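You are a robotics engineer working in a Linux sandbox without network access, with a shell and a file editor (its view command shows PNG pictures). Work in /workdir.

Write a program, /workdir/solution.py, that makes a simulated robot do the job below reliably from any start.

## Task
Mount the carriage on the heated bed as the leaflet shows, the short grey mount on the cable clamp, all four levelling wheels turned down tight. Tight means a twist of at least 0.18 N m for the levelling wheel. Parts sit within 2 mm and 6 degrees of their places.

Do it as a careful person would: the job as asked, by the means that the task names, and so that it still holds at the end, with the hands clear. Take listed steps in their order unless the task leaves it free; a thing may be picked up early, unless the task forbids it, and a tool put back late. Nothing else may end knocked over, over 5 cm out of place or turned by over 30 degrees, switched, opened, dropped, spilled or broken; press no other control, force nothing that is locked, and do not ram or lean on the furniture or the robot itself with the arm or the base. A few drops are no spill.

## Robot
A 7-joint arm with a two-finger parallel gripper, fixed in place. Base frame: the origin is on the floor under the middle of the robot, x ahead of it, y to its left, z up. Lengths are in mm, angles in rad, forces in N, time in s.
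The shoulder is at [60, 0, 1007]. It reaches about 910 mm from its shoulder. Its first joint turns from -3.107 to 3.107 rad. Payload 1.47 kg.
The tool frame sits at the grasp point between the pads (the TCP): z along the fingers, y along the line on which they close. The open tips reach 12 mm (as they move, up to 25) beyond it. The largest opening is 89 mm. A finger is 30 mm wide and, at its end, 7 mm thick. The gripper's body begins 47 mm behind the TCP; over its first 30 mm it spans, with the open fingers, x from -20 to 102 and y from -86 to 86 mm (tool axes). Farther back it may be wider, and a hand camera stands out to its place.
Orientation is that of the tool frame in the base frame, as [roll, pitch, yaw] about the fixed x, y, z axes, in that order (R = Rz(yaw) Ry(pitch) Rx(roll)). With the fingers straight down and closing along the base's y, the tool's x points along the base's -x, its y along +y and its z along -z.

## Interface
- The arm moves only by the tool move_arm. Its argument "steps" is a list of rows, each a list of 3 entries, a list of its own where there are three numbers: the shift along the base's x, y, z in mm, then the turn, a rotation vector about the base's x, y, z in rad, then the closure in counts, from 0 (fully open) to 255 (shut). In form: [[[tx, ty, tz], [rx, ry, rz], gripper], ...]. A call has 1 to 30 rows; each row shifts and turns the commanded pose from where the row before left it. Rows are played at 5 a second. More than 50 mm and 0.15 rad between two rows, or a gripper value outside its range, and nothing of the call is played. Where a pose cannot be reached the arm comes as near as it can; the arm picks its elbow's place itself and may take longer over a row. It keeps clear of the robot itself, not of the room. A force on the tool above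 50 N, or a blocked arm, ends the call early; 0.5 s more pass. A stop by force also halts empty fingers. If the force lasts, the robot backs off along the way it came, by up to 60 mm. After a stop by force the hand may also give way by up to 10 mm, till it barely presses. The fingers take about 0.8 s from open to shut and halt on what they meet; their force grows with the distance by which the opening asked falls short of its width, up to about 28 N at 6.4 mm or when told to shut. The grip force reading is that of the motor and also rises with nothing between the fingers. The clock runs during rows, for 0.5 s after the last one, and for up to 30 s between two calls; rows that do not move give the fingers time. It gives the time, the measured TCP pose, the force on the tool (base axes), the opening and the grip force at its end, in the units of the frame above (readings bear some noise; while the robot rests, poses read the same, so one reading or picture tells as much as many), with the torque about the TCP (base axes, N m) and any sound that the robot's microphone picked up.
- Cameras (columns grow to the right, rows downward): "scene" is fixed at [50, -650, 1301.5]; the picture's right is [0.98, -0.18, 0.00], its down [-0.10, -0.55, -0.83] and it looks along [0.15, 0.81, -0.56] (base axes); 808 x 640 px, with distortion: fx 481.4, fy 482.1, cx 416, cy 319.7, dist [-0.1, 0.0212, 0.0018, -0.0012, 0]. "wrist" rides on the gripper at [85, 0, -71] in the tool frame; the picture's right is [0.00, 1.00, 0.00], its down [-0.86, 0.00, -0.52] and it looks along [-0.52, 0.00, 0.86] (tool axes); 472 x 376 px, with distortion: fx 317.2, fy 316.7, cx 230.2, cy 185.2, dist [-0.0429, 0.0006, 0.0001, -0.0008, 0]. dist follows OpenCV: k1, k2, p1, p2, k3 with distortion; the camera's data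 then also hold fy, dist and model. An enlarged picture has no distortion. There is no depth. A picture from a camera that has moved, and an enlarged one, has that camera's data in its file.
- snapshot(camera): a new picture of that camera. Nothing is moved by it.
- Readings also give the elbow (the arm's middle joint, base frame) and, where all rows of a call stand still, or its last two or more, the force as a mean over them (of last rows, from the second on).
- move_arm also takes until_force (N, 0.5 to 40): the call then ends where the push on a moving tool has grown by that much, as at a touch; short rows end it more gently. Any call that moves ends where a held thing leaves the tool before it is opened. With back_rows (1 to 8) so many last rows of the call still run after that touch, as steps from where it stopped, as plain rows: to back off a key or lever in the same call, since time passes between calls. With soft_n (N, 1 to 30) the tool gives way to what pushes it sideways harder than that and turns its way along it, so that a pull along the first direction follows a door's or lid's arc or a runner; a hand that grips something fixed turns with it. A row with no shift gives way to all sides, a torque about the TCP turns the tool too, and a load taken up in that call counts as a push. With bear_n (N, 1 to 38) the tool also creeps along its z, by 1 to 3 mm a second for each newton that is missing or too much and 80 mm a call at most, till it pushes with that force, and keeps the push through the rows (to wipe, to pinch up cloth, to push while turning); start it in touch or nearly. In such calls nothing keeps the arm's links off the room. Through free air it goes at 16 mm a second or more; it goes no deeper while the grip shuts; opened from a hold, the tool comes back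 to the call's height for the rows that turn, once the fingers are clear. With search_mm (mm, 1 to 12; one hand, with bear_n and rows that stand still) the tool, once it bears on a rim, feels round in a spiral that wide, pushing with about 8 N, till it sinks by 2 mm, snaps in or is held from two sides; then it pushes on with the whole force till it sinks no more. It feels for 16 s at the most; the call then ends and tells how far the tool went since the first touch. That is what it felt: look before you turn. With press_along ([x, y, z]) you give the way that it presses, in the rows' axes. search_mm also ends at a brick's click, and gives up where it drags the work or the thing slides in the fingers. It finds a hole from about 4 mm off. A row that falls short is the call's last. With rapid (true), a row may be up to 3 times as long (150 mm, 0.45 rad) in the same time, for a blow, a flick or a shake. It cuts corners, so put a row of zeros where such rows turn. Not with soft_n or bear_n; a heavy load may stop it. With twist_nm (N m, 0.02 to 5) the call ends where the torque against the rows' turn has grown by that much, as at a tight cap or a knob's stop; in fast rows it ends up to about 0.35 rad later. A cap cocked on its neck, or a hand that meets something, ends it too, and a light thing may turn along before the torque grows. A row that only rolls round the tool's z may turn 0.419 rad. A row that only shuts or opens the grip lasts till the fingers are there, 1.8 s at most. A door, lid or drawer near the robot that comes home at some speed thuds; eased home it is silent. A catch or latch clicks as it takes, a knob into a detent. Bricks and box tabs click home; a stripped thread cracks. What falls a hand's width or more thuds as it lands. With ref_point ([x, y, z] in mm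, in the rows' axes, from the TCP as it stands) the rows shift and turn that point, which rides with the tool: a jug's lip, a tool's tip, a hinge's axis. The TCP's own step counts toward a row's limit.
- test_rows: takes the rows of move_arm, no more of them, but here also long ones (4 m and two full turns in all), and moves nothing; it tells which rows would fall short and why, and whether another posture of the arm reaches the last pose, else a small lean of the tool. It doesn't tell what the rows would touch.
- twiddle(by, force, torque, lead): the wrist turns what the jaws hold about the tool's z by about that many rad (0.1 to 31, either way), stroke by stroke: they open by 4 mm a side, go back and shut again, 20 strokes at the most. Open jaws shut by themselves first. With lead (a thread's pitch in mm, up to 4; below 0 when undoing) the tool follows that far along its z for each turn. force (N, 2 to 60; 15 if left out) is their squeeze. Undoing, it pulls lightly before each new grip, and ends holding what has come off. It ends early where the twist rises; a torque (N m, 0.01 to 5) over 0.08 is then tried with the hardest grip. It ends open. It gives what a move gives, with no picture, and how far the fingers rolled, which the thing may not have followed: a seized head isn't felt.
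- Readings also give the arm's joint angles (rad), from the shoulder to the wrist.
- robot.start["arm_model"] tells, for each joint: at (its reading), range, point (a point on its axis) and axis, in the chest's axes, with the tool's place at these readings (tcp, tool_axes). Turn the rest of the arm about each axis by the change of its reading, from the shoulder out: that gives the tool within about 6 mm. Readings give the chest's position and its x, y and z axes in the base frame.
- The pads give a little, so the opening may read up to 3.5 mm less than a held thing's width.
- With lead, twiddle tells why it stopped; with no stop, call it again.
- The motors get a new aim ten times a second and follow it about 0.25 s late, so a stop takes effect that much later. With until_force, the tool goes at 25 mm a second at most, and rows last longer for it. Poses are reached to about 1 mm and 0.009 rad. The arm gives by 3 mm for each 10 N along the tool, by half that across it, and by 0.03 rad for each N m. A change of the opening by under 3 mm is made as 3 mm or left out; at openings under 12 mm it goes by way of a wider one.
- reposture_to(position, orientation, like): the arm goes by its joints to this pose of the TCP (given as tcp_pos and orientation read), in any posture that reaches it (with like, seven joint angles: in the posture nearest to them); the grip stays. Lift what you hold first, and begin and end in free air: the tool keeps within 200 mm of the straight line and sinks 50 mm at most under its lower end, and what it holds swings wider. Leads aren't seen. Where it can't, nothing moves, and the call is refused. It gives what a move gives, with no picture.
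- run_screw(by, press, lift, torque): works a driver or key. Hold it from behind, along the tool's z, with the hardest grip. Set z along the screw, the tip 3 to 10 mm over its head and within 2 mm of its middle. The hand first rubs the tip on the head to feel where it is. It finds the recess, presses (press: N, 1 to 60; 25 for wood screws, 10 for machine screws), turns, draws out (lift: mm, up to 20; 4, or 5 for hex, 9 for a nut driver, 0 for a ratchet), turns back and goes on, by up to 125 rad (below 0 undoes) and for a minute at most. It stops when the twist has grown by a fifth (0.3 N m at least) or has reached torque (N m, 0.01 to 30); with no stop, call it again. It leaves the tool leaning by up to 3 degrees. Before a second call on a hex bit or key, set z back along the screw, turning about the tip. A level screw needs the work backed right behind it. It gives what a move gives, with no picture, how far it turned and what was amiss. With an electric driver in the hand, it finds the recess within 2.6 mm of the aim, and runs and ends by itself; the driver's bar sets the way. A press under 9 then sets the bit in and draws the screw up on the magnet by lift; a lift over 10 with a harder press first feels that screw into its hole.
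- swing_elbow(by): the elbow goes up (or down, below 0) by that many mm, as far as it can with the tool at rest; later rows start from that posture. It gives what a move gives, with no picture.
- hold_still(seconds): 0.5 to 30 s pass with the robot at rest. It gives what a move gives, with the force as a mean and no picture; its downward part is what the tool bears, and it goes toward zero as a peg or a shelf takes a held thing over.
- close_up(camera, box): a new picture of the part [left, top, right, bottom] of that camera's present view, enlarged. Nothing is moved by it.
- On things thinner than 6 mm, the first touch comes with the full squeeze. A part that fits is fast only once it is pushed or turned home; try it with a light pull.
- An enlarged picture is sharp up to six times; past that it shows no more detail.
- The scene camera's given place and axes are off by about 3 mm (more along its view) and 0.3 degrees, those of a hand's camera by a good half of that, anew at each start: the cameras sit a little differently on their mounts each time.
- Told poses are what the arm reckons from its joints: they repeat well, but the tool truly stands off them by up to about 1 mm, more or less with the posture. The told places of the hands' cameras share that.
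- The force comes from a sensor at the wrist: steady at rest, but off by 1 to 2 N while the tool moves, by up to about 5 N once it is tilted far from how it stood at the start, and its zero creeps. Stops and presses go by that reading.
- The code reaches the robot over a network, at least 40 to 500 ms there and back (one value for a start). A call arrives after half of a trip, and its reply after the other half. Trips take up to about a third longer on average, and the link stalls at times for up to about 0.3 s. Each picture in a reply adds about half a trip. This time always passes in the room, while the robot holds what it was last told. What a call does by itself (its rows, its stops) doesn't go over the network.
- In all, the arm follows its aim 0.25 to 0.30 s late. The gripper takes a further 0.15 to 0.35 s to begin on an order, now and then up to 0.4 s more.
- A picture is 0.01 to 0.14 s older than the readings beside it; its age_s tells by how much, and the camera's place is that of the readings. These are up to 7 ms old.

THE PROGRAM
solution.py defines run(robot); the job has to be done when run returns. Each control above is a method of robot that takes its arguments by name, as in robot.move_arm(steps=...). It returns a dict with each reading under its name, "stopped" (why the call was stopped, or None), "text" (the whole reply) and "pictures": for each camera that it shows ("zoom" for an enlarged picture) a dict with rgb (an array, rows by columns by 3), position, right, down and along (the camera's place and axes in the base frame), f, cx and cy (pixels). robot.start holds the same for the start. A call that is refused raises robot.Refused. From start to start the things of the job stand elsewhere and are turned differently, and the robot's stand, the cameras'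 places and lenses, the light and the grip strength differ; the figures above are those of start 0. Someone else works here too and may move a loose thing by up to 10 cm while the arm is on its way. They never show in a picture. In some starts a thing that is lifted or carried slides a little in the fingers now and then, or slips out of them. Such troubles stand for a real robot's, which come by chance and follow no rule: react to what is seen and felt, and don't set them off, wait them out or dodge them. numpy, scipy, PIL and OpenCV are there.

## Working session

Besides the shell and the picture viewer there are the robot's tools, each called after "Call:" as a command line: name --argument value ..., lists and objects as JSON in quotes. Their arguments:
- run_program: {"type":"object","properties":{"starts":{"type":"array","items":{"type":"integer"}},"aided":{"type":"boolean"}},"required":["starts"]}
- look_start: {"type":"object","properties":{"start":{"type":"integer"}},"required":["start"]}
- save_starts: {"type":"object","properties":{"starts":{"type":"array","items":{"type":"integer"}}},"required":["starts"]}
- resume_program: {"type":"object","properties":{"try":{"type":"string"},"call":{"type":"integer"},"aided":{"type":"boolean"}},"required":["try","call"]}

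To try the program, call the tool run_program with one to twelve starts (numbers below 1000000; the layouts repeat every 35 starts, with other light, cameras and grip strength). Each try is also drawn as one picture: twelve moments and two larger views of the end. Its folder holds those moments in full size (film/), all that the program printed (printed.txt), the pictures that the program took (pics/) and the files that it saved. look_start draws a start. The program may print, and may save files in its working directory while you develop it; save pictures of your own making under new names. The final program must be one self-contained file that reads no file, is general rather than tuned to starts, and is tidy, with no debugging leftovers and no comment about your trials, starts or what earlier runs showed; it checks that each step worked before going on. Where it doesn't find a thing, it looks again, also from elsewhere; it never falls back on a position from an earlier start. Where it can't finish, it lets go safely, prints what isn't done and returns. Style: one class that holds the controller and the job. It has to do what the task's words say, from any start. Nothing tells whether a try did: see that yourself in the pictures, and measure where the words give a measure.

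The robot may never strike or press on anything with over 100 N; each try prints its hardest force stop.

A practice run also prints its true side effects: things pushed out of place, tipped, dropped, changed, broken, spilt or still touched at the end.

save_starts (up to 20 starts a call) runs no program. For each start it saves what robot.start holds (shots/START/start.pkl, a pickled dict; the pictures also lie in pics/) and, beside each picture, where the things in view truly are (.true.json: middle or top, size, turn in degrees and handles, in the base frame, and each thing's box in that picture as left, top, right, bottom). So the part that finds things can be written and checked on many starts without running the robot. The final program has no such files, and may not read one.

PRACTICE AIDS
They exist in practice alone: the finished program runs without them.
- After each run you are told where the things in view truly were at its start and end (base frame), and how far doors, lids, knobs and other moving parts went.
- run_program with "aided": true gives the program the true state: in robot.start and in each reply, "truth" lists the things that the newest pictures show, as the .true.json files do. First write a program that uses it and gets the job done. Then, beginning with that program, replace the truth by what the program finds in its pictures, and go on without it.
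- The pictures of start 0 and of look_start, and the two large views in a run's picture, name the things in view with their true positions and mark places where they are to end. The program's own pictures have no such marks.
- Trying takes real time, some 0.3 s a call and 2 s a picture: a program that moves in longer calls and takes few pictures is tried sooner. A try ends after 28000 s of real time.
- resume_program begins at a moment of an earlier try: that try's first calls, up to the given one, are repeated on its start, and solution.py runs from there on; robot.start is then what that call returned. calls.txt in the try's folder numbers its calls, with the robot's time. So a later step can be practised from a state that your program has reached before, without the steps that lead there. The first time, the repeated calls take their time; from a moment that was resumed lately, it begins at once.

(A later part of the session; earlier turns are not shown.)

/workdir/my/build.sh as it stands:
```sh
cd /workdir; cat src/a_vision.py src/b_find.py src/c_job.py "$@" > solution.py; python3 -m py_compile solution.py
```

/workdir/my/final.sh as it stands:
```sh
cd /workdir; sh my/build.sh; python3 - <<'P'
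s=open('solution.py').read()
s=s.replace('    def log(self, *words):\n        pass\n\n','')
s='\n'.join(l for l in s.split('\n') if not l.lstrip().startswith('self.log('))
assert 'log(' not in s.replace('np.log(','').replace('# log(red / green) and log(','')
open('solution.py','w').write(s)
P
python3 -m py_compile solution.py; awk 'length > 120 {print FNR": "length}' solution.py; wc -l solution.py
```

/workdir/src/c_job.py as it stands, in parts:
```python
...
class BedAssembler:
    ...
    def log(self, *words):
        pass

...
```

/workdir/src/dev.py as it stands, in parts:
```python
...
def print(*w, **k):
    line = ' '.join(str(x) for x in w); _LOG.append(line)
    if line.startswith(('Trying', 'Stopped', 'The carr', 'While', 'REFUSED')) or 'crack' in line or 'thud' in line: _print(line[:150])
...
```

View /workdir/runs/034_start71/film.png

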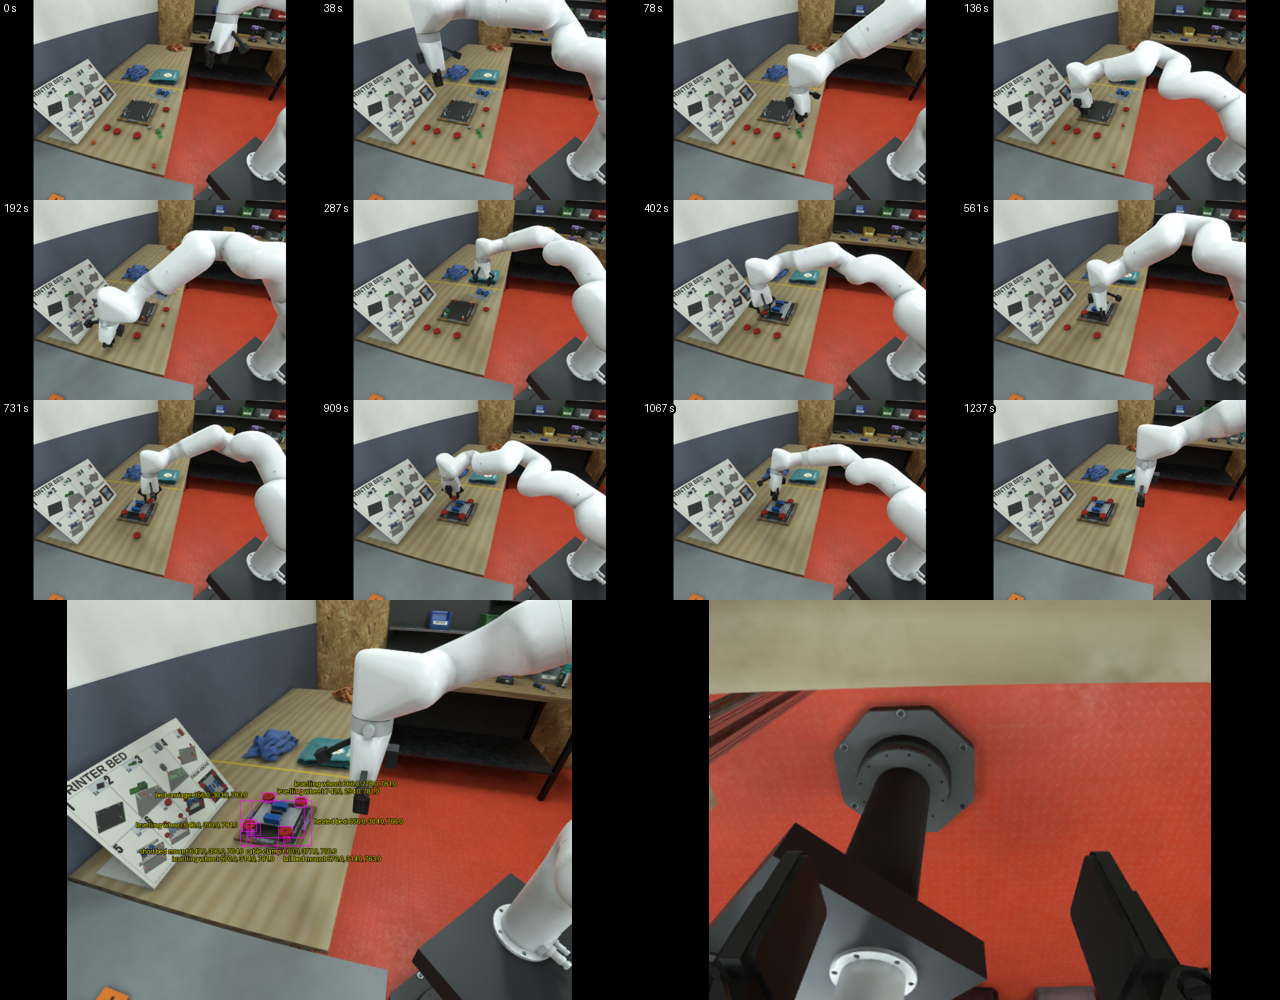

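```bash
cd /workdir; sh my/final.sh; cp solution.py my/sol.py; cp solution.py my/final_v2.py; diff my/final_v1.py solution.py; python3 -m pyflakes solution.py 2>&1 | head; grep -n -E "open\(|pickle|truth|import |TODO|debug|start [0-9]" solution.py; sed -n 1,260p solution.py
```

```text
1682 solution.py
1138c1138
<         """Measures the bed anew round one of its places, as it has some play in its holder.
---
>         """Measures the bed anew round one of its places, as it has some play in its holder; tells whether it could.
1148c1148,1150
<             bed, quality = best_fit(view, BED, poses, spread)
---
>             other, merit = best_fit(view, BED, poses, spread)
>             if merit > quality + 0.1:
>                 bed, quality = other, merit
1150a1153
>         return quality > 0.65
1628,1631c1631,1634
<         """Tightening turns the bed within the play of its holder; this takes it back by the mounted carriage."""
<         grips = holding_grips(CARRIAGE, self.bed @ frame(CARRIAGE_SEAT + (0, 0, 3)), 0.0)
<         hold = inv(self.bed) @ max(grips, key=lambda grip: self.ease(grip.goal) - 10 * grip.cost).goal
<         screws = carry(inv(hold), SCREWS)
---
>         """Tightening turns the bed within the play of its holder; this turns it back by the mounted carriage."""
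>         grips = holding_grips(CARRIAGE, home @ frame(CARRIAGE_SEAT + (0, 0, 3)), 0.0)
>         hold = max(grips, key=lambda grip: self.ease(grip.goal) - 10 * grip.cost).goal
>         screws = carry(inv(hold) @ home, SCREWS)
1633,1636c1636,1639
<         for within in (1.0, 1.2, 1.4, 1.8):
<             self.travel(lifted(self.bed @ hold, 72))
<             self.track_bed(CARRIAGE_SEAT, (CARRIAGE, self.bed @ frame(CARRIAGE_SEAT)))
<             if length(carry(self.bed, SCREWS) - carry(home, SCREWS)).max() < within:
---
>         for within in (0.007, 0.009, 0.012, 0.015):
>             self.face(carry(home, SCREWS[0]), 190)
>             seen = self.track_bed(SCREWS[0], (CARRIAGE, self.bed @ frame(CARRIAGE_SEAT)))
>             if seen and length(turn_between(home, self.bed)) < within:
1638,1639c1641,1643
<             self.move(lifted(self.bed @ hold, 22), rest=0)
<             self.settle(lifted(self.bed @ hold, 22), screws, 0.7)
---
>             above = lifted(level(home[:3, 3], yaw_of(self.bed)) @ inv(home) @ hold, 22)
>             self.travel(above)
>             self.settle(above, screws, 0.7)
1643c1647
<             self.settle(home @ hold, screws, 0.4)
---
>             self.settle(hold, screws, 0.5)
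python3.13: No module named pyflakes
7:from types import SimpleNamespace
9:import cv2
10:import numpy as np
11:from scipy.ndimage import maximum_filter1d
12:from scipy.spatial.transform import Rotation
"""Assembles the printer bed of the leaflet: cable clamp, mounts, carriage, levelling wheels.

Lengths are in mm and angles in rad. Poses are 4 x 4 matrices in the robot's base frame.
Things are found by colour and then measured by fitting the edges of their shapes to the
pictures of the hand's camera, which is calibrated on the bed at the outset.
"""
from types import SimpleNamespace

import cv2
import numpy as np
from scipy.ndimage import maximum_filter1d
from scipy.spatial.transform import Rotation

inv = np.linalg.inv


# ---------------------------------------------------------------- poses

def frame(place=(0, 0, 0), turn=(0, 0, 0)):
    pose = np.eye(4)
    pose[:3, :3] = Rotation.from_rotvec(turn).as_matrix()
    pose[:3, 3] = place
    return pose


def level(place, yaw=0.0):
    return frame(place, (0, 0, yaw))


def hand(place, yaw):
    """Tool pose with the fingers straight down; at yaw 0 the camera looks along +x."""
    return level(place, yaw) @ np.diag([-1.0, 1.0, -1.0, 1.0])


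def leaning(pose, lean):
    """A tool pose with the fingers swung toward the camera's side."""
    return pose @ frame(turn=(0, lean, 0))


def upright(pose):
    return hand(pose[:3, 3], yaw_of(pose))


def lifted(pose, height):
    return frame((0, 0, height)) @ pose


def turned(pose, centre, angle):
    """A pose turned clockwise about an upright axis."""
    return frame(centre) @ level((0, 0, 0), -angle) @ frame(-centre) @ pose


def carry(pose, points):
    return np.asarray(points, float) @ pose[:3, :3].T + pose[:3, 3]


def yaw_of(pose):
    return np.arctan2(-pose[0, 1], pose[1, 1])


def lean_of(pose):
    return np.arccos(np.clip(pose[2, 2], -1, 1))


def lies_flat(pose):
    """Whether a pose is turned from the upright by just a whole number of quarters."""
    return np.abs(pose[2, :3]).max() > 0.99999 or abs(pose[2, 2]) < 0.004


def turn_between(start, end):
    return Rotation.from_matrix(end[:3, :3] @ start[:3, :3].T).as_rotvec()


def wrap(angle):
    return (angle + np.pi) % (2 * np.pi) - np.pi


def length(vectors):
    return np.linalg.norm(vectors, axis=-1)


def circle(count):
    angles = np.arange(count) * 2 * np.pi / count
    return np.c_[np.cos(angles), np.sin(angles), np.zeros(count)]


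# ---------------------------------------------------------------- shapes

def box(x, y, z, colour):
    low, high = np.array([x, y, z], float).T
    return SimpleNamespace(centre=(low + high) / 2, half=(high - low) / 2, round=False, colour=colour)


def can(x, y, radius, z, colour):
    solid = box((x - radius, x + radius), (y - radius, y + radius), z, colour)
    solid.round = True
    return solid


def rim(solid, side, inset=0.0):
    """Corners of a solid's top (side 1) or bottom (side -1)."""
    plan = circle(32) if solid.round else np.array([[1, 1, 0], [-1, 1, 0], [-1, -1, 0], [1, -1, 0]])
    return solid.centre + (plan + (0, 0, side)) * (solid.half - inset)


def corners(solid):
    return np.vstack([rim(solid, 1), rim(solid, -1)])


def loop(points):
    return list(zip(points, np.roll(points, -1, axis=0)))


def ring(x, y, z, radius):
    return loop((x, y, z) + radius * circle(20))


def lines_of(solids, bevel=0.5):
    """The edges of solids; a bevelled rim has two."""
    lines = []
    for solid in solids:
        for side in (-1, 1):
            lines += loop(rim(solid, side, (bevel, bevel, 0))) + loop(rim(solid, side, (0, 0, bevel)))
        if not solid.round:
            lines += zip(rim(solid, 1), rim(solid, -1))
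    return lines


def dots_on(lines, spacing):
    """Points along straight lines, and the direction of the line at each."""
    points, ways = [np.zeros((0, 3))], [np.zeros((0, 3))]
    for start, end in lines:
        span = length(end - start)
        count = max(1, int(span / spacing))
        points.append(start + np.outer((np.arange(count) + 0.5) / count, end - start))
        ways.append(np.tile((end - start) / span, (count, 1)))
    return np.vstack(points), np.vstack(ways)


def shape(name, solids, lines=(), spacing=1.5, smooth=(), **more):
    """A thing's solids and edges; the smooth solids also show their flanks as edges."""
    points, ways = dots_on(lines, spacing)
    hull = np.vstack([corners(solid) for solid in solids])
    return SimpleNamespace(name=name, solids=solids, points=points, ways=ways, spacing=spacing, smooth=smooth,
                           hull=hull, middle=(hull.min(0) + hull.max(0)) / 2, **more)


def part(name, solids, lines, colour, holds, rests, holes=((0, 0, 0),), phases=(0.0,), **more):
    """A loose part, with its origin on its underside.

    Each hold is a place for the finger tips, the hand's yaw and the width between the fingers; the
    first serves for mounting. The part may come to rest turned by any of rests. Phases are the
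    turns about its axis that look different.
    """
    turns = np.arange(0, 2 * np.pi, 0.1) if len(holes) == 1 else (0, np.pi)
    holds = [(np.array(place, float), yaw + turn, width) for place, yaw, width in holds for turn in turns]
    return shape(name, solids, lines, colour=colour, holds=holds, width=holds[0][2], rests=rests,
                 holes=np.array(holes, float), phases=phases, round=len(holes) == 1, **more)


SCREWS = np.array([[-68.0, 54, 0], [-68, -54, 0], [68, -54, 0], [68, 54, 0]])
SCREW_TOP = 29.0
PITCH = 0.8
BENCH_BELOW_BED = 14.0
PLATE = 81.5
BOARD = 97.5
CABLE_MARK = np.array([[-76.0, 43, 0], [-76, 65, 0], [-21, 65, 0], [-21, 43, 0]])
LEAFLET_WIDTH, LEAFLET_HEIGHT, LEAFLET_LEAN = 420.0, 270.0, 0.42


def bed_shape():
    """The bed in its holder; the origin is the middle of its top, and y points to the leaflet."""
    plate = box((-PLATE, PLATE), (-PLATE, PLATE), (-4, 0), "black")
    solids = [plate, box((-BOARD, BOARD), (-BOARD, BOARD), (-BENCH_BELOW_BED, -4), "wood")]
    for side in (-1, 1):
        across = sorted((83.5 * side, 94.5 * side))
        solids += [box((-25, 25), across, (-4, 2), "grey"), box(across, (-25, 25), (-4, 2), "grey")]
    solids += [can(x, y, 2.5, (0, SCREW_TOP - 1), "grey") for x, y, _ in SCREWS] + [can(-34, 54, 2.5, (0, 7), "grey")]
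    return shape("heated bed", solids, loop(rim(plate, 1)), 2.5)


def screw_shape():
    solids = [can(0, 0, 2.5, (SCREW_TOP - 8, SCREW_TOP - 1), "grey")]
    return shape("screw", solids, ring(0, 0, SCREW_TOP, 1.5) + loop(rim(solids[0], 1)), 0.6, solids)


def clamp_shape():
    solids = [box((-9, 22), (-9, 9), (0, 3), "green"), box((22, 46), (-9, 9), (0, 13), "green")]
    lines = lines_of(solids) + ring(0, 0, 3, 3.1) + ring(34, 0, 13, 3) + ring(0, 0, 0, 3.1) + ring(34, 0, 0, 3)
    lines += [(np.array([x, -9, 13.3]), np.array([x, 9, 13.3])) for x in (24.5, 27.5, 40.5, 43.5)]
    return part("cable clamp", solids, lines, "green", [((31, 0, 3), 0, 18.0), ((34, 0, 5), np.pi / 2, 24.0)],
                rests=[(quarter * np.pi / 2, 0, 0) for quarter in range(4)], holes=[(0, 0, 0), (34, 0, 0)])


def mount_shape(name, height, colour):
    solids = [can(0, 0, 8, (0, height), colour)]
    lines = lines_of(solids) + ring(0, 0, height, 3.5) + ring(0, 0, 0, 3.5)
    return part(name, solids, lines, colour, [((0, 0, 4), 0, 16.0)], smooth=solids,
                rests=[(0, lean, 0) for lean in (0, np.pi / 2)])


def carriage_shape():
    solids = [box((-44, 44), (-44, 44), (0, 3), "grey"), box((-6, 6), (-17, 17), (3, 21), "black")]
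    for side in (-1, 1):
        solids += [box((-78, 78), sorted((44 * side, 64 * side)), (0, 3), "grey"),
                   box(sorted((17 * side, 41 * side)), (-24, 24), (3, 23), "blue")]
    lines = lines_of(solids[2:]) + loop(rim(solids[0], 1))
    for x, y, _ in SCREWS:
        lines += ring(x, y, 3, 3.2)
    holds = [((0, 0, 6), np.pi / 2, 82.0), ((-27, 0, 6), 0, 48.0), ((27, 0, 6), 0, 48.0)]
    return part("carriage", solids, lines, "blue", holds, rests=[(0, 0, 0)], holes=SCREWS, spacing=3.0)


def wheel_shape():
    solids = [can(0, 0, 17.2, (3.4, 12.6), "red"), can(0, 0, 7, (0, 3.4), "red")]
    teeth = circle(80) * np.tile([18.9, 18.9, 17.3, 17.3], 20)[:, None]
    lines = loop(teeth * 0.985 + (0, 0, 12.8)) + loop(teeth * 0.99 + (0, 0, 3.6))
    lines += ring(0, 0, 0.2, 7) + ring(0, 0, 3.4, 7)
    lines += 3 * (ring(0, 0, 13, 3.3) + ring(0, 0, 0, 3.0))  # the bore counts thrice: it tells which side is up
    return part("levelling wheel", solids, lines, "red", [((0, 0, 3), 0, 38.0)], phases=np.arange(4) * np.pi / 40,
                rests=[(0, lean, 0) for lean in (0, np.pi / 2, np.pi)])


def finger_reach(opening):
    """How far the finger tips stand beyond the TCP."""
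    return np.interp(opening, [0, 19, 33, 47, 68, 82, 89], [24.4, 25.3, 24.7, 23.4, 20.0, 15.5, 12.0])


def finger_shape(opening):
    tip, inner = finger_reach(opening), opening / 2 - 0.5
    solids = []
    for side in (-1, 1):
        for near, far, start, end in ((inner, inner + 8.5, 60, -0.5), (inner, inner + 16, 60, 16),
                                      (inner + 2, inner + 26, 60, 33), (inner + 8, 90, 100, 45)):
            solids.append(box((-17, 17), sorted((near * side, far * side)), (tip - start, tip - end), "black"))
    return shape("fingers", solids)


BED = bed_shape()
SCREW = screw_shape()
CLAMP = clamp_shape()
SHORT_MOUNT = mount_shape("short mount", 15.0, "grey")
TALL_MOUNT = mount_shape("tall mount", 18.0, "orange")
CARRIAGE = carriage_shape()
WHEEL = wheel_shape()


def flipped(thing, pose):
    return pose @ frame(2 * thing.middle, (np.pi, 0, 0))


def surface_under(things, points, floor):
    """The height of the upright (shape, pose) pairs, or of the floor, at some places."""
    heights = np.full(len(points), floor)
    for thing, pose in things:
        local = carry(inv(pose), points)
        for solid in thing.solids:
            offsets = np.abs(local - solid.centre)[:, :2] / (solid.half[:2] + 1)
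            inside = (length(offsets) if solid.round else offsets.max(1)) < 1
            heights[inside] = np.maximum(heights[inside], pose[2, 3] + solid.centre[2] + solid.half[2])
```

Call:
run_program --starts '[72,73,74,75,76,77,78,79,80,81,82,83]'

```text
start 72: the program ran to its end; ended at 1178 s after 601 calls; force stops 0; side effects: none; picture: runs/035_start72/film.png
truly, at the start (base frame, mm): cable clamp middle [495.0, 108.0, 746.0], turned -100.0 degrees; short bed mount middle [382.0, 474.0, 747.0], turned -153.0 degrees; tall bed mount middle [296.0, 356.0, 749.0], turned -20.0 degrees; tall bed mount middle [416.0, 160.0, 749.0], turned -156.0 degrees; tall bed mount middle [432.0, 202.0, 749.0], turned 108.0 degrees; bed carriage middle [696.0, 158.0, 751.0], turned 57.0 degrees; levelling wheel middle [483.0, 620.0, 746.0], turned 28.0 degrees; levelling wheel middle [298.0, 277.0, 746.0], turned -126.0 degrees; levelling wheel middle [470.0, 456.0, 746.0], turned -125.0 degrees; levelling wheel middle [392.0, 538.0, 746.0], turned 110.0 degrees; heated bed middle [516.0, 304.0, 766.0], turned -45.0 degrees
truly, at the end (base frame, mm): cable clamp middle [520.0, 376.0, 760.0], turned -45.0 degrees; tall bed mount middle [430.0, 313.0, 763.0], turned -36.0 degrees; tall bed mount middle [526.0, 217.0, 763.0], turned -155.0 degrees; tall bed mount middle [602.0, 292.0, 763.0], turned 103.0 degrees; bed carriage middle [516.0, 303.0, 783.0], turned 135.0 degrees; levelling wheel middle [430.0, 313.0, 781.0], turned 106.0 degrees; levelling wheel middle [602.0, 293.0, 781.0], turned -84.0 degrees; levelling wheel middle [526.0, 216.0, 781.0], turned -139.0 degrees; levelling wheel middle [507.0, 389.0, 781.0], turned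 117.0 degrees; heated bed middle [516.0, 303.0, 766.0], turned -45.0 degrees
The carriage is mounted and all four wheels are tight.

start 73: the program ran to its end; ended at 962 s after 567 calls; force stops 0; side effects: none; picture: runs/035_start73/film.png
truly, at the start (base frame, mm): cable clamp middle [504.0, 62.0, 746.0], turned 175.0 degrees; short bed mount middle [355.0, 264.0, 747.0], turned -174.0 degrees; tall bed mount middle [361.0, 324.0, 749.0], turned 27.0 degrees; tall bed mount middle [485.0, 492.0, 749.0], turned -72.0 degrees; tall bed mount middle [430.0, 397.0, 749.0], turned -142.0 degrees; bed carriage middle [696.0, 48.0, 751.0], turned 74.0 degrees; levelling wheel middle [501.0, 384.0, 746.0], turned -116.0 degrees; levelling wheel middle [277.0, 288.0, 746.0], turned 174.0 degrees; levelling wheel middle [455.0, 333.0, 746.0], turned 137.0 degrees; levelling wheel middle [450.0, 161.0, 746.0], turned 74.0 degrees; heated bed middle [587.0, 233.0, 766.0], turned -45.0 degrees
truly, at the end (base frame, mm): cable clamp middle [590.0, 306.0, 760.0], turned -45.0 degrees; tall bed mount middle [596.0, 147.0, 763.0], turned -4.0 degrees; tall bed mount middle [500.0, 243.0, 763.0], turned -95.0 degrees; bed carriage middle [586.0, 233.0, 783.0], turned 135.0 degrees; levelling wheel middle [596.0, 147.0, 781.0], turned -130.0 degrees; levelling wheel middle [500.0, 243.0, 781.0], turned 168.0 degrees; levelling wheel middle [577.0, 319.0, 781.0], turned 154.0 degrees; levelling wheel middle [673.0, 223.0, 781.0], turned 81.0 degrees; heated bed middle [587.0, 233.0, 766.0], turned -45.0 degrees; leaflet middle [787.0, 395.0, 873.0], turned -45.0 degrees
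The carriage is mounted and all four wheels are tight.

start 74: the program ran to its end; ended at 946 s after 596 calls; force stops 0; side effects: none; picture: runs/035_start74/film.png
truly, at the start (base frame, mm): cable clamp middle [455.0, 165.0, 746.0], turned -176.0 degrees; short bed mount middle [292.0, 507.0, 747.0], turned 113.0 degrees; tall bed mount middle [371.0, 599.0, 749.0], turned 78.0 degrees; tall bed mount middle [117.0, 482.0, 749.0], turned 107.0 degrees; tall bed mount middle [249.0, 360.0, 749.0], turned 172.0 degrees; bed carriage middle [593.0, 227.0, 751.0], turned -29.0 degrees; levelling wheel middle [336.0, 660.0, 746.0], turned 28.0 degrees; levelling wheel middle [287.0, 576.0, 746.0], turned -2.0 degrees; levelling wheel middle [206.0, 323.0, 746.0], turned 154.0 degrees; levelling wheel middle [202.0, 411.0, 746.0], turned 31.0 degrees; stepper driver middle [5.0, 694.0, 757.0], turned -45.0 degrees; memory stick middle [43.0, 729.0, 763.0], turned -45.0 degrees; stepper driver middle [-19.0, 718.0, 757.0], turned -45.0 degrees; relay middle [17.0, 755.0, 760.0], turned -45.0 degrees; heated bed middle [410.0, 339.0, 766.0], turned -45.0 degrees; stepper driver middle [-43.0, 742.0, 757.0], turned -45.0 degrees
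truly, at the end (base frame, mm): cable clamp middle [413.0, 413.0, 760.0], turned -45.0 degrees; tall bed mount middle [496.0, 329.0, 763.0], turned 48.0 degrees; tall bed mount middle [323.0, 349.0, 763.0], turned 84.0 degrees; tall bed mount middle [419.0, 253.0, 763.0], turned 143.0 degrees; bed carriage middle [409.0, 339.0, 783.0], turned -45.0 degrees; levelling wheel middle [400.0, 425.0, 781.0], turned 61.0 degrees; levelling wheel middle [496.0, 329.0, 781.0], turned 7.0 degrees; levelling wheel middle [324.0, 349.0, 781.0], turned -120.0 degrees; levelling wheel middle [420.0, 253.0, 781.0], turned 36.0 degrees; heated bed middle [410.0, 339.0, 766.0], turned -45.0 degrees; leaflet middle [686.0, 489.0, 873.0], turned -58.0 degrees
The carriage is mounted and all four wheels are tight.

start 75: the program ran to its end; ended at 1194 s after 620 calls; force stops 0; side effects: none; picture: runs/035_start75/film.png
truly, at the start (base frame, mm): cable clamp middle [503.0, 202.0, 746.0], turned 70.0 degrees; short bed mount middle [411.0, 488.0, 747.0], turned -84.0 degrees; tall bed mount middle [543.0, 540.0, 749.0], turned -22.0 degrees; tall bed mount middle [647.0, 525.0, 749.0], turned 148.0 degrees; tall bed mount middle [413.0, 560.0, 749.0], turned -12.0 degrees; bed carriage middle [647.0, 158.0, 751.0], turned -22.0 degrees; levelling wheel middle [490.0, 487.0, 746.0], turned 18.0 degrees; levelling wheel middle [610.0, 577.0, 746.0], turned -44.0 degrees; levelling wheel middle [330.0, 415.0, 746.0], turned 163.0 degrees; levelling wheel middle [416.0, 395.0, 746.0], turned 73.0 degrees; heated bed middle [587.0, 375.0, 766.0], turned -45.0 degrees
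truly, at the end (base frame, mm): cable clamp middle [591.0, 448.0, 760.0], turned -45.0 degrees; tall bed mount middle [598.0, 288.0, 763.0], turned -98.0 degrees; tall bed mount middle [673.0, 364.0, 763.0], turned 121.0 degrees; tall bed mount middle [501.0, 385.0, 763.0], turned -28.0 degrees; bed carriage middle [587.0, 375.0, 783.0], turned -45.0 degrees; levelling wheel middle [597.0, 288.0, 781.0], turned -54.0 degrees; levelling wheel middle [578.0, 460.0, 781.0], turned -7.0 degrees; levelling wheel middle [674.0, 364.0, 781.0], turned 95.0 degrees; levelling wheel middle [501.0, 384.0, 781.0], turned 87.0 degrees; heated bed middle [587.0, 374.0, 766.0], turned -45.0 degrees
The carriage is mounted and all four wheels are tight.

start 76: the program ran to its end; ended at 1056 s after 621 calls; force stops 0; side effects: none; picture: runs/035_start76/film.png
truly, at the start (base frame, mm): cable clamp middle [512.0, 180.0, 746.0], turned -127.0 degrees; short bed mount middle [465.0, 240.0, 747.0], turned 53.0 degrees; tall bed mount middle [173.0, 496.0, 749.0], turned 172.0 degrees; tall bed mount middle [339.0, 260.0, 749.0], turned 43.0 degrees; tall bed mount middle [291.0, 542.0, 749.0], turned 113.0 degrees; bed carriage middle [679.0, 329.0, 751.0], turned -18.0 degrees; levelling wheel middle [484.0, 595.0, 746.0], turned -120.0 degrees; levelling wheel middle [229.0, 400.0, 746.0], turned -39.0 degrees; levelling wheel middle [563.0, 515.0, 746.0], turned 91.0 degrees; levelling wheel middle [402.0, 510.0, 746.0], turned 147.0 degrees; heated bed middle [445.0, 375.0, 766.0], turned -45.0 degrees
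truly, at the end (base frame, mm): cable clamp middle [449.0, 448.0, 760.0], turned -45.0 degrees; bed carriage middle [446.0, 375.0, 783.0], turned 135.0 degrees; levelling wheel middle [436.0, 461.0, 781.0], turned -127.0 degrees; levelling wheel middle [455.0, 289.0, 781.0], turned -85.0 degrees; levelling wheel middle [359.0, 385.0, 781.0], turned 120.0 degrees; levelling wheel middle [532.0, 365.0, 781.0], turned 133.0 degrees; heated bed middle [446.0, 375.0, 766.0], turned -45.0 degrees
The carriage is mounted and all four wheels are tight.

start 77: the program ran to its end; ended at 1185 s after 627 calls; force stops 0; side effects: none; picture: runs/035_start77/film.png
truly, at the start (base frame, mm): cable clamp middle [558.0, 49.0, 746.0], turned -58.0 degrees; short bed mount middle [679.0, 286.0, 747.0], turned 157.0 degrees; tall bed mount middle [200.0, 431.0, 749.0], turned -24.0 degrees; tall bed mount middle [383.0, 404.0, 749.0], turned -102.0 degrees; tall bed mount middle [273.0, 385.0, 749.0], turned -139.0 degrees; bed carriage middle [615.0, 193.0, 751.0], turned 132.0 degrees; levelling wheel middle [254.0, 447.0, 746.0], turned -134.0 degrees; levelling wheel middle [507.0, 102.0, 746.0], turned -62.0 degrees; levelling wheel middle [362.0, 470.0, 746.0], turned 21.0 degrees; levelling wheel middle [593.0, 466.0, 746.0], turned 99.0 degrees; heated bed middle [481.0, 339.0, 766.0], turned -45.0 degrees
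truly, at the end (base frame, mm): cable clamp middle [484.0, 413.0, 760.0], turned -45.0 degrees; tall bed mount middle [394.0, 350.0, 763.0], turned -114.0 degrees; bed carriage middle [481.0, 340.0, 783.0], turned 135.0 degrees; levelling wheel middle [394.0, 349.0, 781.0], turned -120.0 degrees; levelling wheel middle [491.0, 253.0, 781.0], turned 32.0 degrees; levelling wheel middle [567.0, 330.0, 781.0], turned 19.0 degrees; levelling wheel middle [470.0, 426.0, 781.0], turned 19.0 degrees; heated bed middle [481.0, 340.0, 766.0], turned -45.0 degrees
Trying again: the levelling wheel slipped out of the fingers
The carriage is mounted and all four wheels are tight.

start 78: the program ran to its end; ended at 1616 s after 968 calls; force stops 0; side effects: none; picture: runs/035_start78/film.png
truly, at the start (base frame, mm): cable clamp middle [537.0, 123.0, 746.0], turned -125.0 degrees; short bed mount middle [505.0, 698.0, 747.0], turned -172.0 degrees; tall bed mount middle [427.0, 552.0, 749.0], turned 167.0 degrees; tall bed mount middle [428.0, 220.0, 749.0], turned -155.0 degrees; tall bed mount middle [567.0, 530.0, 749.0], turned -92.0 degrees; bed carriage middle [662.0, 308.0, 751.0], turned 99.0 degrees; levelling wheel middle [316.0, 349.0, 746.0], turned -141.0 degrees; levelling wheel middle [510.0, 196.0, 746.0], turned 82.0 degrees; levelling wheel middle [320.0, 497.0, 746.0], turned -131.0 degrees; levelling wheel middle [342.0, 653.0, 746.0], turned 22.0 degrees; heated bed middle [481.0, 410.0, 766.0], turned -45.0 degrees
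truly, at the end (base frame, mm): cable clamp middle [484.0, 484.0, 760.0], turned -45.0 degrees; short bed mount middle [470.0, 497.0, 764.0], turned -79.0 degrees; tall bed mount middle [394.0, 421.0, 763.0], turned 162.0 degrees; bed carriage middle [481.0, 411.0, 783.0], turned 135.0 degrees; levelling wheel middle [567.0, 402.0, 781.0], turned -134.0 degrees; levelling wheel middle [395.0, 421.0, 781.0], turned 134.0 degrees; levelling wheel middle [491.0, 325.0, 781.0], turned -44.0 degrees; levelling wheel middle [471.0, 497.0, 781.0], turned 50.0 degrees; heated bed middle [481.0, 411.0, 766.0], turned -45.0 degrees
Trying again: the carriage slipped out of the fingers
The carriage is mounted and all four wheels are tight.

start 79: the program ran to its end; ended at 975 s after 599 calls; force stops 0; side effects: none; picture: runs/035_start79/film.png
truly, at the start (base frame, mm): cable clamp middle [325.0, 303.0, 746.0], turned -93.0 degrees; short bed mount middle [678.0, 339.0, 747.0], turned 90.0 degrees; tall bed mount middle [452.0, 552.0, 749.0], turned 110.0 degrees; tall bed mount middle [363.0, 227.0, 749.0], turned -3.0 degrees; tall bed mount middle [493.0, 588.0, 749.0], turned 76.0 degrees; bed carriage middle [611.0, 107.0, 751.0], turned -41.0 degrees; levelling wheel middle [453.0, 174.0, 746.0], turned -44.0 degrees; levelling wheel middle [301.0, 444.0, 746.0], turned 53.0 degrees; levelling wheel middle [229.0, 336.0, 746.0], turned 112.0 degrees; levelling wheel middle [406.0, 496.0, 746.0], turned 19.0 degrees; memory stick middle [149.0, 694.0, 763.0], turned -45.0 degrees; heated bed middle [516.0, 304.0, 766.0], turned -45.0 degrees; fan bracket middle [173.0, 817.0, 747.0], turned -45.0 degrees
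truly, at the end (base frame, mm): cable clamp middle [518.0, 376.0, 760.0], turned -45.0 degrees; tall bed mount middle [526.0, 218.0, 763.0], turned 84.0 degrees; tall bed mount middle [602.0, 294.0, 763.0], turned -13.0 degrees; tall bed mount middle [429.0, 313.0, 763.0], turned 24.0 degrees; bed carriage middle [516.0, 303.0, 783.0], turned -45.0 degrees; levelling wheel middle [429.0, 313.0, 781.0], turned 26.0 degrees; levelling wheel middle [526.0, 217.0, 781.0], turned -34.0 degrees; levelling wheel middle [602.0, 294.0, 781.0], turned 61.0 degrees; levelling wheel middle [505.0, 390.0, 781.0], turned 41.0 degrees; heated bed middle [516.0, 304.0, 766.0], turned -45.0 degrees
Trying again: the fingers missed the levelling wheel
The carriage is mounted and all four wheels are tight.

start 80: the program ran to its end; ended at 1012 s after 615 calls; force stops 0; side effects: none; picture: runs/035_start80/film.png
truly, at the start (base frame, mm): cable clamp middle [475.0, 108.0, 746.0], turned -87.0 degrees; short bed mount middle [646.0, 388.0, 747.0], turned 102.0 degrees; tall bed mount middle [710.0, 339.0, 749.0], turned 17.0 degrees; tall bed mount middle [375.0, 266.0, 749.0], turned -84.0 degrees; tall bed mount middle [454.0, 460.0, 749.0], turned 62.0 degrees; bed carriage middle [630.0, 42.0, 751.0], turned 38.0 degrees; levelling wheel middle [310.0, 340.0, 746.0], turned 127.0 degrees; levelling wheel middle [250.0, 386.0, 746.0], turned 16.0 degrees; levelling wheel middle [549.0, 460.0, 746.0], turned -71.0 degrees; levelling wheel middle [356.0, 206.0, 746.0], turned -13.0 degrees; heated bed middle [552.0, 269.0, 766.0], turned -45.0 degrees
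truly, at the end (base frame, mm): cable clamp middle [553.0, 342.0, 760.0], turned -44.0 degrees; tall bed mount middle [465.0, 279.0, 763.0], turned 58.0 degrees; tall bed mount middle [561.0, 182.0, 763.0], turned -86.0 degrees; tall bed mount middle [637.0, 259.0, 763.0], turned 36.0 degrees; bed carriage middle [551.0, 268.0, 783.0], turned 135.0 degrees; levelling wheel middle [541.0, 355.0, 781.0], turned 132.0 degrees; levelling wheel middle [464.0, 279.0, 781.0], turned 28.0 degrees; levelling wheel middle [561.0, 183.0, 781.0], turned 46.0 degrees; levelling wheel middle [637.0, 259.0, 781.0], turned 14.0 degrees; heated bed middle [551.0, 269.0, 766.0], turned -45.0 degrees
The carriage is mounted and all four wheels are tight.

start 81: the program ran to its end; ended at 1041 s after 610 calls; force stops 0; side effects: none; picture: runs/035_start81/film.png
truly, at the start (base frame, mm): cable clamp middle [713.0, 83.0, 746.0], turned -26.0 degrees; short bed mount middle [554.0, 515.0, 747.0], turned 1.0 degrees; tall bed mount middle [359.0, 345.0, 749.0], turned -67.0 degrees; tall bed mount middle [474.0, 296.0, 749.0], turned 4.0 degrees; tall bed mount middle [745.0, 360.0, 749.0], turned -5.0 degrees; bed carriage middle [839.0, 197.0, 751.0], turned 73.0 degrees; levelling wheel middle [543.0, 98.0, 746.0], turned -18.0 degrees; levelling wheel middle [488.0, 149.0, 746.0], turned -3.0 degrees; levelling wheel middle [429.0, 338.0, 746.0], turned 41.0 degrees; levelling wheel middle [516.0, 425.0, 746.0], turned -87.0 degrees
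truly, at the end (base frame, mm): cable clamp middle [626.0, 342.0, 760.0], turned -45.0 degrees; bed carriage middle [622.0, 269.0, 783.0], turned -45.0 degrees; levelling wheel middle [536.0, 278.0, 781.0], turned 19.0 degrees; levelling wheel middle [632.0, 182.0, 781.0], turned -73.0 degrees; levelling wheel middle [709.0, 259.0, 781.0], turned 15.0 degrees; levelling wheel middle [613.0, 355.0, 781.0], turned -71.0 degrees; heated bed middle [623.0, 269.0, 766.0], turned -45.0 degrees
The carriage is mounted and all four wheels are tight.

start 82: the program ran to its end; ended at 1046 s after 592 calls; force stops 0; side effects: none; picture: runs/035_start82/film.png
truly, at the start (base frame, mm): cable clamp middle [369.0, 219.0, 746.0], turned 21.0 degrees; short bed mount middle [458.0, 366.0, 747.0], turned 50.0 degrees; tall bed mount middle [671.0, 374.0, 749.0], turned -20.0 degrees; tall bed mount middle [453.0, 446.0, 749.0], turned 9.0 degrees; tall bed mount middle [602.0, 535.0, 749.0], turned -129.0 degrees; bed carriage middle [622.0, 28.0, 751.0], turned 60.0 degrees; levelling wheel middle [272.0, 359.0, 746.0], turned -76.0 degrees; levelling wheel middle [485.0, 97.0, 746.0], turned -2.0 degrees; levelling wheel middle [397.0, 434.0, 746.0], turned -36.0 degrees; levelling wheel middle [493.0, 529.0, 746.0], turned -48.0 degrees; stepper driver middle [146.0, 623.0, 757.0], turned -45.0 degrees; memory stick middle [185.0, 658.0, 763.0], turned -45.0 degrees; stepper driver middle [122.0, 647.0, 757.0], turned -45.0 degrees; relay middle [158.0, 684.0, 760.0], turned -45.0 degrees; stepper driver middle [98.0, 671.0, 757.0], turned -45.0 degrees; heated bed middle [552.0, 269.0, 766.0], turned -45.0 degrees
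truly, at the end (base frame, mm): cable clamp middle [554.0, 342.0, 760.0], turned -44.0 degrees; tall bed mount middle [465.0, 278.0, 763.0], turned -17.0 degrees; tall bed mount middle [562.0, 182.0, 763.0], turned -25.0 degrees; tall bed mount middle [637.0, 258.0, 763.0], turned -153.0 degrees; bed carriage middle [551.0, 269.0, 783.0], turned 135.0 degrees; levelling wheel middle [638.0, 259.0, 781.0], turned -111.0 degrees; levelling wheel middle [561.0, 182.0, 781.0], turned 66.0 degrees; levelling wheel middle [465.0, 279.0, 781.0], turned -37.0 degrees; levelling wheel middle [542.0, 355.0, 781.0], turned -31.0 degrees; heated bed middle [551.0, 269.0, 766.0], turned -45.0 degrees
The carriage is mounted and all four wheels are tight.

start 83: the program ran to its end; ended at 1019 s after 561 calls; force stops 0; side effects: none; picture: runs/035_start83/film.png
truly, at the start (base frame, mm): cable clamp middle [349.0, 217.0, 746.0], turned -102.0 degrees; short bed mount middle [691.0, 162.0, 747.0], turned 11.0 degrees; tall bed mount middle [391.0, 294.0, 749.0], turned -26.0 degrees; tall bed mount middle [351.0, 332.0, 749.0], turned 32.0 degrees; tall bed mount middle [397.0, 468.0, 749.0], turned -162.0 degrees; bed carriage middle [472.0, 8.0, 751.0], turned -19.0 degrees; levelling wheel middle [610.0, 369.0, 746.0], turned -119.0 degrees; levelling wheel middle [562.0, 485.0, 746.0], turned 169.0 degrees; levelling wheel middle [707.0, 63.0, 746.0], turned -152.0 degrees; levelling wheel middle [682.0, 229.0, 746.0], turned 26.0 degrees; heated bed middle [530.0, 200.0, 766.0], turned -90.0 degrees
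truly, at the end (base frame, mm): cable clamp middle [584.0, 249.0, 760.0], turned -90.0 degrees; short bed mount middle [584.0, 267.0, 764.0], turned -20.0 degrees; tall bed mount middle [476.0, 268.0, 763.0], turned 15.0 degrees; tall bed mount middle [583.0, 131.0, 763.0], turned 157.0 degrees; bed carriage middle [530.0, 200.0, 783.0], turned -90.0 degrees; levelling wheel middle [583.0, 131.0, 781.0], turned -135.0 degrees; levelling wheel middle [476.0, 268.0, 781.0], turned 165.0 degrees; levelling wheel middle [475.0, 132.0, 781.0], turned 139.0 degrees; levelling wheel middle [584.0, 267.0, 781.0], turned -25.0 degrees; heated bed middle [530.0, 199.0, 766.0], turned -90.0 degrees; leaflet middle [859.0, 105.0, 873.0], turned -92.0 degrees
The carriage is mounted and all four wheels are tight.
```

View /workdir/runs/035_start78/film.png

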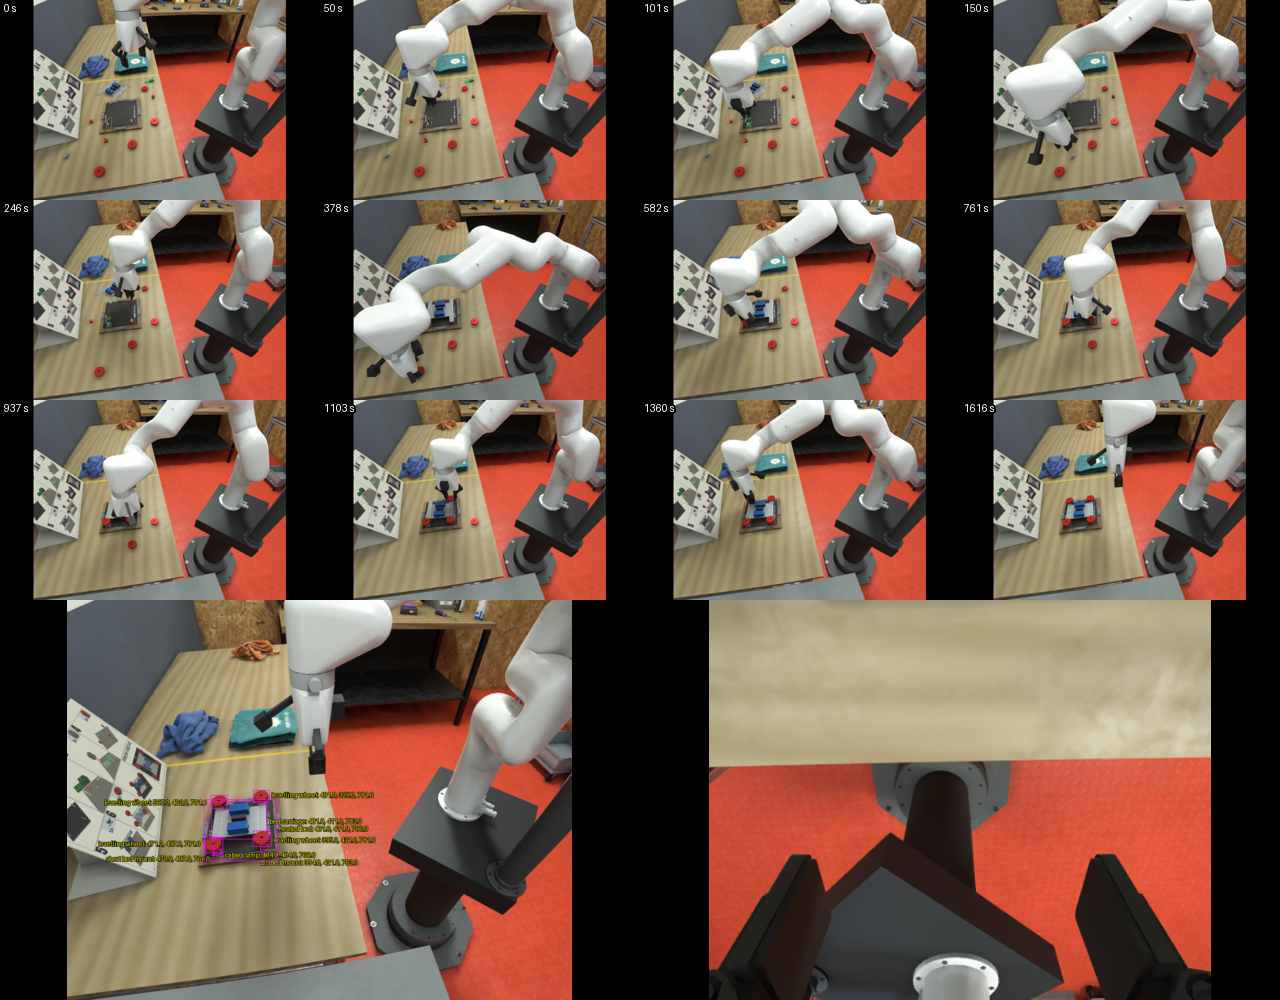

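```bash
cd /workdir; ls runs/035_start78 runs/035_start78/film; ls runs/035_start78/pics | wc -l; cat runs/035_start78/printed.txt; head -c 1200 runs/035_start78/calls.txt; echo; awk '{print $0}' runs/035_start78/calls.txt | cut -c1-130 | sed -n 165,260p
```

```text
runs/035_start78:
calls.txt
film
film.png
pics
printed.txt
solution.py

runs/035_start78/film:
00_0s.png
01_50s.png
02_101s.png
03_150s.png
04_246s.png
05_378s.png
06_582s.png
07_761s.png
08_937s.png
09_1103s.png
10_1360s.png
11_1616s.png
322
Trying again: the carriage slipped out of the fingers
The carriage is mounted and all four wheels are tight.
1 2.3 s move_arm
2 4.2 s reposture_to
3 5.4 s move_arm
4 5.6 s snapshot
5 6.2 s close_up
6 8.7 s move_arm
7 8.9 s snapshot
8 11.1 s move_arm
9 11.4 s snapshot
10 14.2 s move_arm
11 14.4 s snapshot
12 16.7 s move_arm
13 16.9 s snapshot
14 23.4 s move_arm
15 23.6 s snapshot
16 27.2 s move_arm
17 27.4 s snapshot
18 32.0 s move_arm
19 32.3 s snapshot
20 38.6 s move_arm
21 38.8 s snapshot
22 45.3 s move_arm
23 45.5 s close_up
24 45.8 s close_up
25 46.1 s close_up
26 46.4 s close_up
27 49.9 s move_arm
28 50.2 s close_up
29 50.5 s close_up
30 50.8 s close_up
31 51.1 s close_up
32 54.7 s move_arm
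33 55.0 s close_up
34 55.3 s close_up
35 55.6 s close_up
36 55.9 s close_up
37 59.8 s move_arm
38 60.0 s close_up
39 60.2 s close_up
40 60.6 s close_up
41 60.9 s close_up
42 63.0 s move_arm
43 64.8 s move_arm
44 67.3 s move_arm
45 68.5 s move_arm
46 70.2 s move_arm
47 73.5 s move_arm
48 73.7 s snapshot
49 74.6 s close_up
50 76.9 s move_arm
51 78.7 s move_arm
52 78.9 s close_up
53 80.0 s move_arm
54 81.6 s move_arm
55 83.3 s move_arm
56 83.5 s close_up
57 88.6 s move_arm
58 88.9 s close_up
59 89.2 s close_up
60 90.7 s move_arm
61 94.8 s move_arm
62 96.6 s move_arm
63 97.9 s move_arm
64 98.2 s close
165 261.4 s close_up
166 268.0 s move_arm
167 271.3 s move_arm
168 273.0 s move_arm
169 275.0 s move_arm
170 276.9 s move_arm
171 278.7 s move_arm
172 278.9 s snapshot
173 279.6 s close_up
174 281.9 s move_arm
175 284.0 s move_arm
176 284.1 s close_up
177 285.2 s move_arm
178 287.2 s move_arm
179 289.2 s move_arm
180 289.4 s close_up
181 293.6 s move_arm
182 293.8 s close_up
183 294.1 s close_up
184 295.7 s move_arm
185 296.8 s move_arm
186 301.2 s move_arm
187 303.0 s move_arm
188 304.3 s move_arm
189 304.5 s close_up
190 304.9 s close_up
191 307.4 s move_arm
192 309.5 s move_arm
193 312.0 s move_arm
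194 312.2 s snapshot
195 312.9 s close_up
196 316.8 s move_arm
197 317.0 s close_up
198 318.4 s move_arm
199 320.6 s move_arm
200 322.8 s move_arm
201 323.0 s close_up
202 325.1 s move_arm
203 326.7 s move_arm
204 328.1 s move_arm
205 329.8 s move_arm
206 332.5 s move_arm
207 334.4 s move_arm
208 334.6 s snapshot
209 335.4 s close_up
210 337.7 s move_arm
211 337.9 s close_up
212 339.3 s move_arm
213 340.4 s move_arm
214 341.6 s move_arm
215 343.7 s move_arm
216 346.0 s move_arm
217 346.2 s close_up
218 350.5 s move_arm
219 350.7 s close_up
220 351.1 s close_up
221 352.9 s move_arm
222 354.1 s move_arm
223 355.2 s move_arm
224 356.3 s move_arm
225 357.5 s move_arm
226 358.9 s move_arm
227 360.2 s move_arm
228 362.6 s move_arm
229 364.4 s move_arm
230 365.9 s move_arm
231 366.1 s close_up
232 366.5 s close_up
233 369.4 s move_arm
234 372.0 s move_arm
235 372.3 s snapshot
236 372.9 s close_up
237 376.7 s move_arm
238 378.2 s move_arm
239 378.4 s close_up
240 379.6 s move_arm
241 381.2 s move_arm
242 383.4 s move_arm
243 383.7 s close_up
244 388.8 s move_arm
245 389.0 s close_up
246 390.8 s close_up
247 392.7 s move_arm
248 393.9 s move_arm
249 395.7 s move_arm
250 402.5 s move_arm
251 404.7 s move_arm
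252 405.9 s move_arm
253 407.6 s move_arm
254 411.6 s move_arm
255 411.8 s close_up
256 414.1 s move_arm
257 417.8 s move_arm
258 419.6 s move_arm
259 423.6 s move_arm
260 423.8 s close_up
```

```bash
cd /workdir; sh my/build.sh src/dev.py; python3 - <<'P'
import re,glob
for f in sorted(glob.glob('runs/03[1-4]*/log.txt')):
    t=open(f).read()
    out=[]
    for m in re.finditer(r'TIGHT \[([^\]]*)\]',t):
        v=[float(x) for x in m.group(1).split()]
        out.append((len(v),max(v)))
    print(f.split('/')[1],out)
P
```

```text
032_start56 [(16, 0.44), (17, 0.4), (21, 0.4), (14, 0.41)]
032_start57 [(17, 0.33), (30, 0.33), (34, 0.36), (36, 0.33)]
032_start58 [(20, 0.42), (17, 0.31), (24, 0.38), (18, 0.33)]
032_start59 [(26, 0.29), (36, 0.3), (39, 0.32), (49, 0.31)]
032_start60 [(30, 0.33), (37, 0.29), (39, 0.3), (33, 0.31)]
032_start61 [(26, 0.38), (23, 0.41), (27, 0.33), (26, 0.31)]
032_start62 [(18, 0.43), (20, 0.37), (26, 0.35), (22, 0.36)]
032_start63 [(17, 0.39), (18, 0.42), (25, 0.32), (20, 0.45)]
032_start64 [(20, 0.32), (18, 0.39), (21, 0.39), (20, 0.33)]
032_start65 [(32, 0.38), (40, 0.39), (31, 0.35), (36, 0.31)]
032_start66 [(21, 0.39), (19, 0.44), (28, 0.36), (27, 0.33)]
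032_start67 [(19, 0.32), (23, 0.37), (24, 0.36), (25, 0.38)]
033_start61 [(13, 0.41), (22, 0.33), (24, 0.36), (26, 0.32)]
033_start66 [(23, 0.36), (16, 0.36), (30, 0.36), (18, 0.39)]
033_start68 [(19, 0.36), (21, 0.35), (26, 0.33), (31, 0.32)]
033_start69 [(24, 0.32), (30, 0.36), (33, 0.32), (38, 0.34)]
034_start61 [(22, 0.36), (21, 0.36), (33, 0.35), (20, 0.41)]
034_start66 [(16, 0.36), (26, 0.32), (21, 0.35), (19, 0.34)]
034_start68 [(12, 0.3), (21, 0.33), (27, 0.32), (25, 0.35)]
034_start69 [(28, 0.37), (29, 0.33), (28, 0.34), (24, 0.35)]
034_start70 [(23, 0.33), (19, 0.42), (31, 0.33), (13, 0.37)]
034_start71 [(20, 0.37), (26, 0.33), (27, 0.37), (16, 0.39)]
```

Call:
run_program --starts '[78]'

```text
start 78: the program ran to its end; ended at 1542 s after 914 calls; force stops 0; side effects: none; picture: runs/036_start78/film.png
truly, at the start (base frame, mm): cable clamp middle [537.0, 123.0, 746.0], turned -125.0 degrees; short bed mount middle [505.0, 698.0, 747.0], turned -172.0 degrees; tall bed mount middle [427.0, 552.0, 749.0], turned 167.0 degrees; tall bed mount middle [428.0, 220.0, 749.0], turned -155.0 degrees; tall bed mount middle [567.0, 530.0, 749.0], turned -92.0 degrees; bed carriage middle [662.0, 308.0, 751.0], turned 99.0 degrees; levelling wheel middle [316.0, 349.0, 746.0], turned -141.0 degrees; levelling wheel middle [510.0, 196.0, 746.0], turned 82.0 degrees; levelling wheel middle [320.0, 497.0, 746.0], turned -131.0 degrees; levelling wheel middle [342.0, 653.0, 746.0], turned 22.0 degrees; heated bed middle [481.0, 410.0, 766.0], turned -45.0 degrees
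truly, at the end (base frame, mm): cable clamp middle [484.0, 483.0, 760.0], turned -45.0 degrees; short bed mount middle [470.0, 496.0, 764.0], turned -77.0 degrees; tall bed mount middle [394.0, 420.0, 763.0], turned -120.0 degrees; bed carriage middle [481.0, 410.0, 783.0], turned 135.0 degrees; levelling wheel middle [567.0, 400.0, 781.0], turned -99.0 degrees; levelling wheel middle [394.0, 420.0, 781.0], turned 131.0 degrees; levelling wheel middle [491.0, 324.0, 781.0], turned 6.0 degrees; levelling wheel middle [471.0, 496.0, 781.0], turned 43.0 degrees; heated bed middle [481.0, 410.0, 766.0], turned -45.0 degrees
The carriage is mounted and all four wheels are tight.
```

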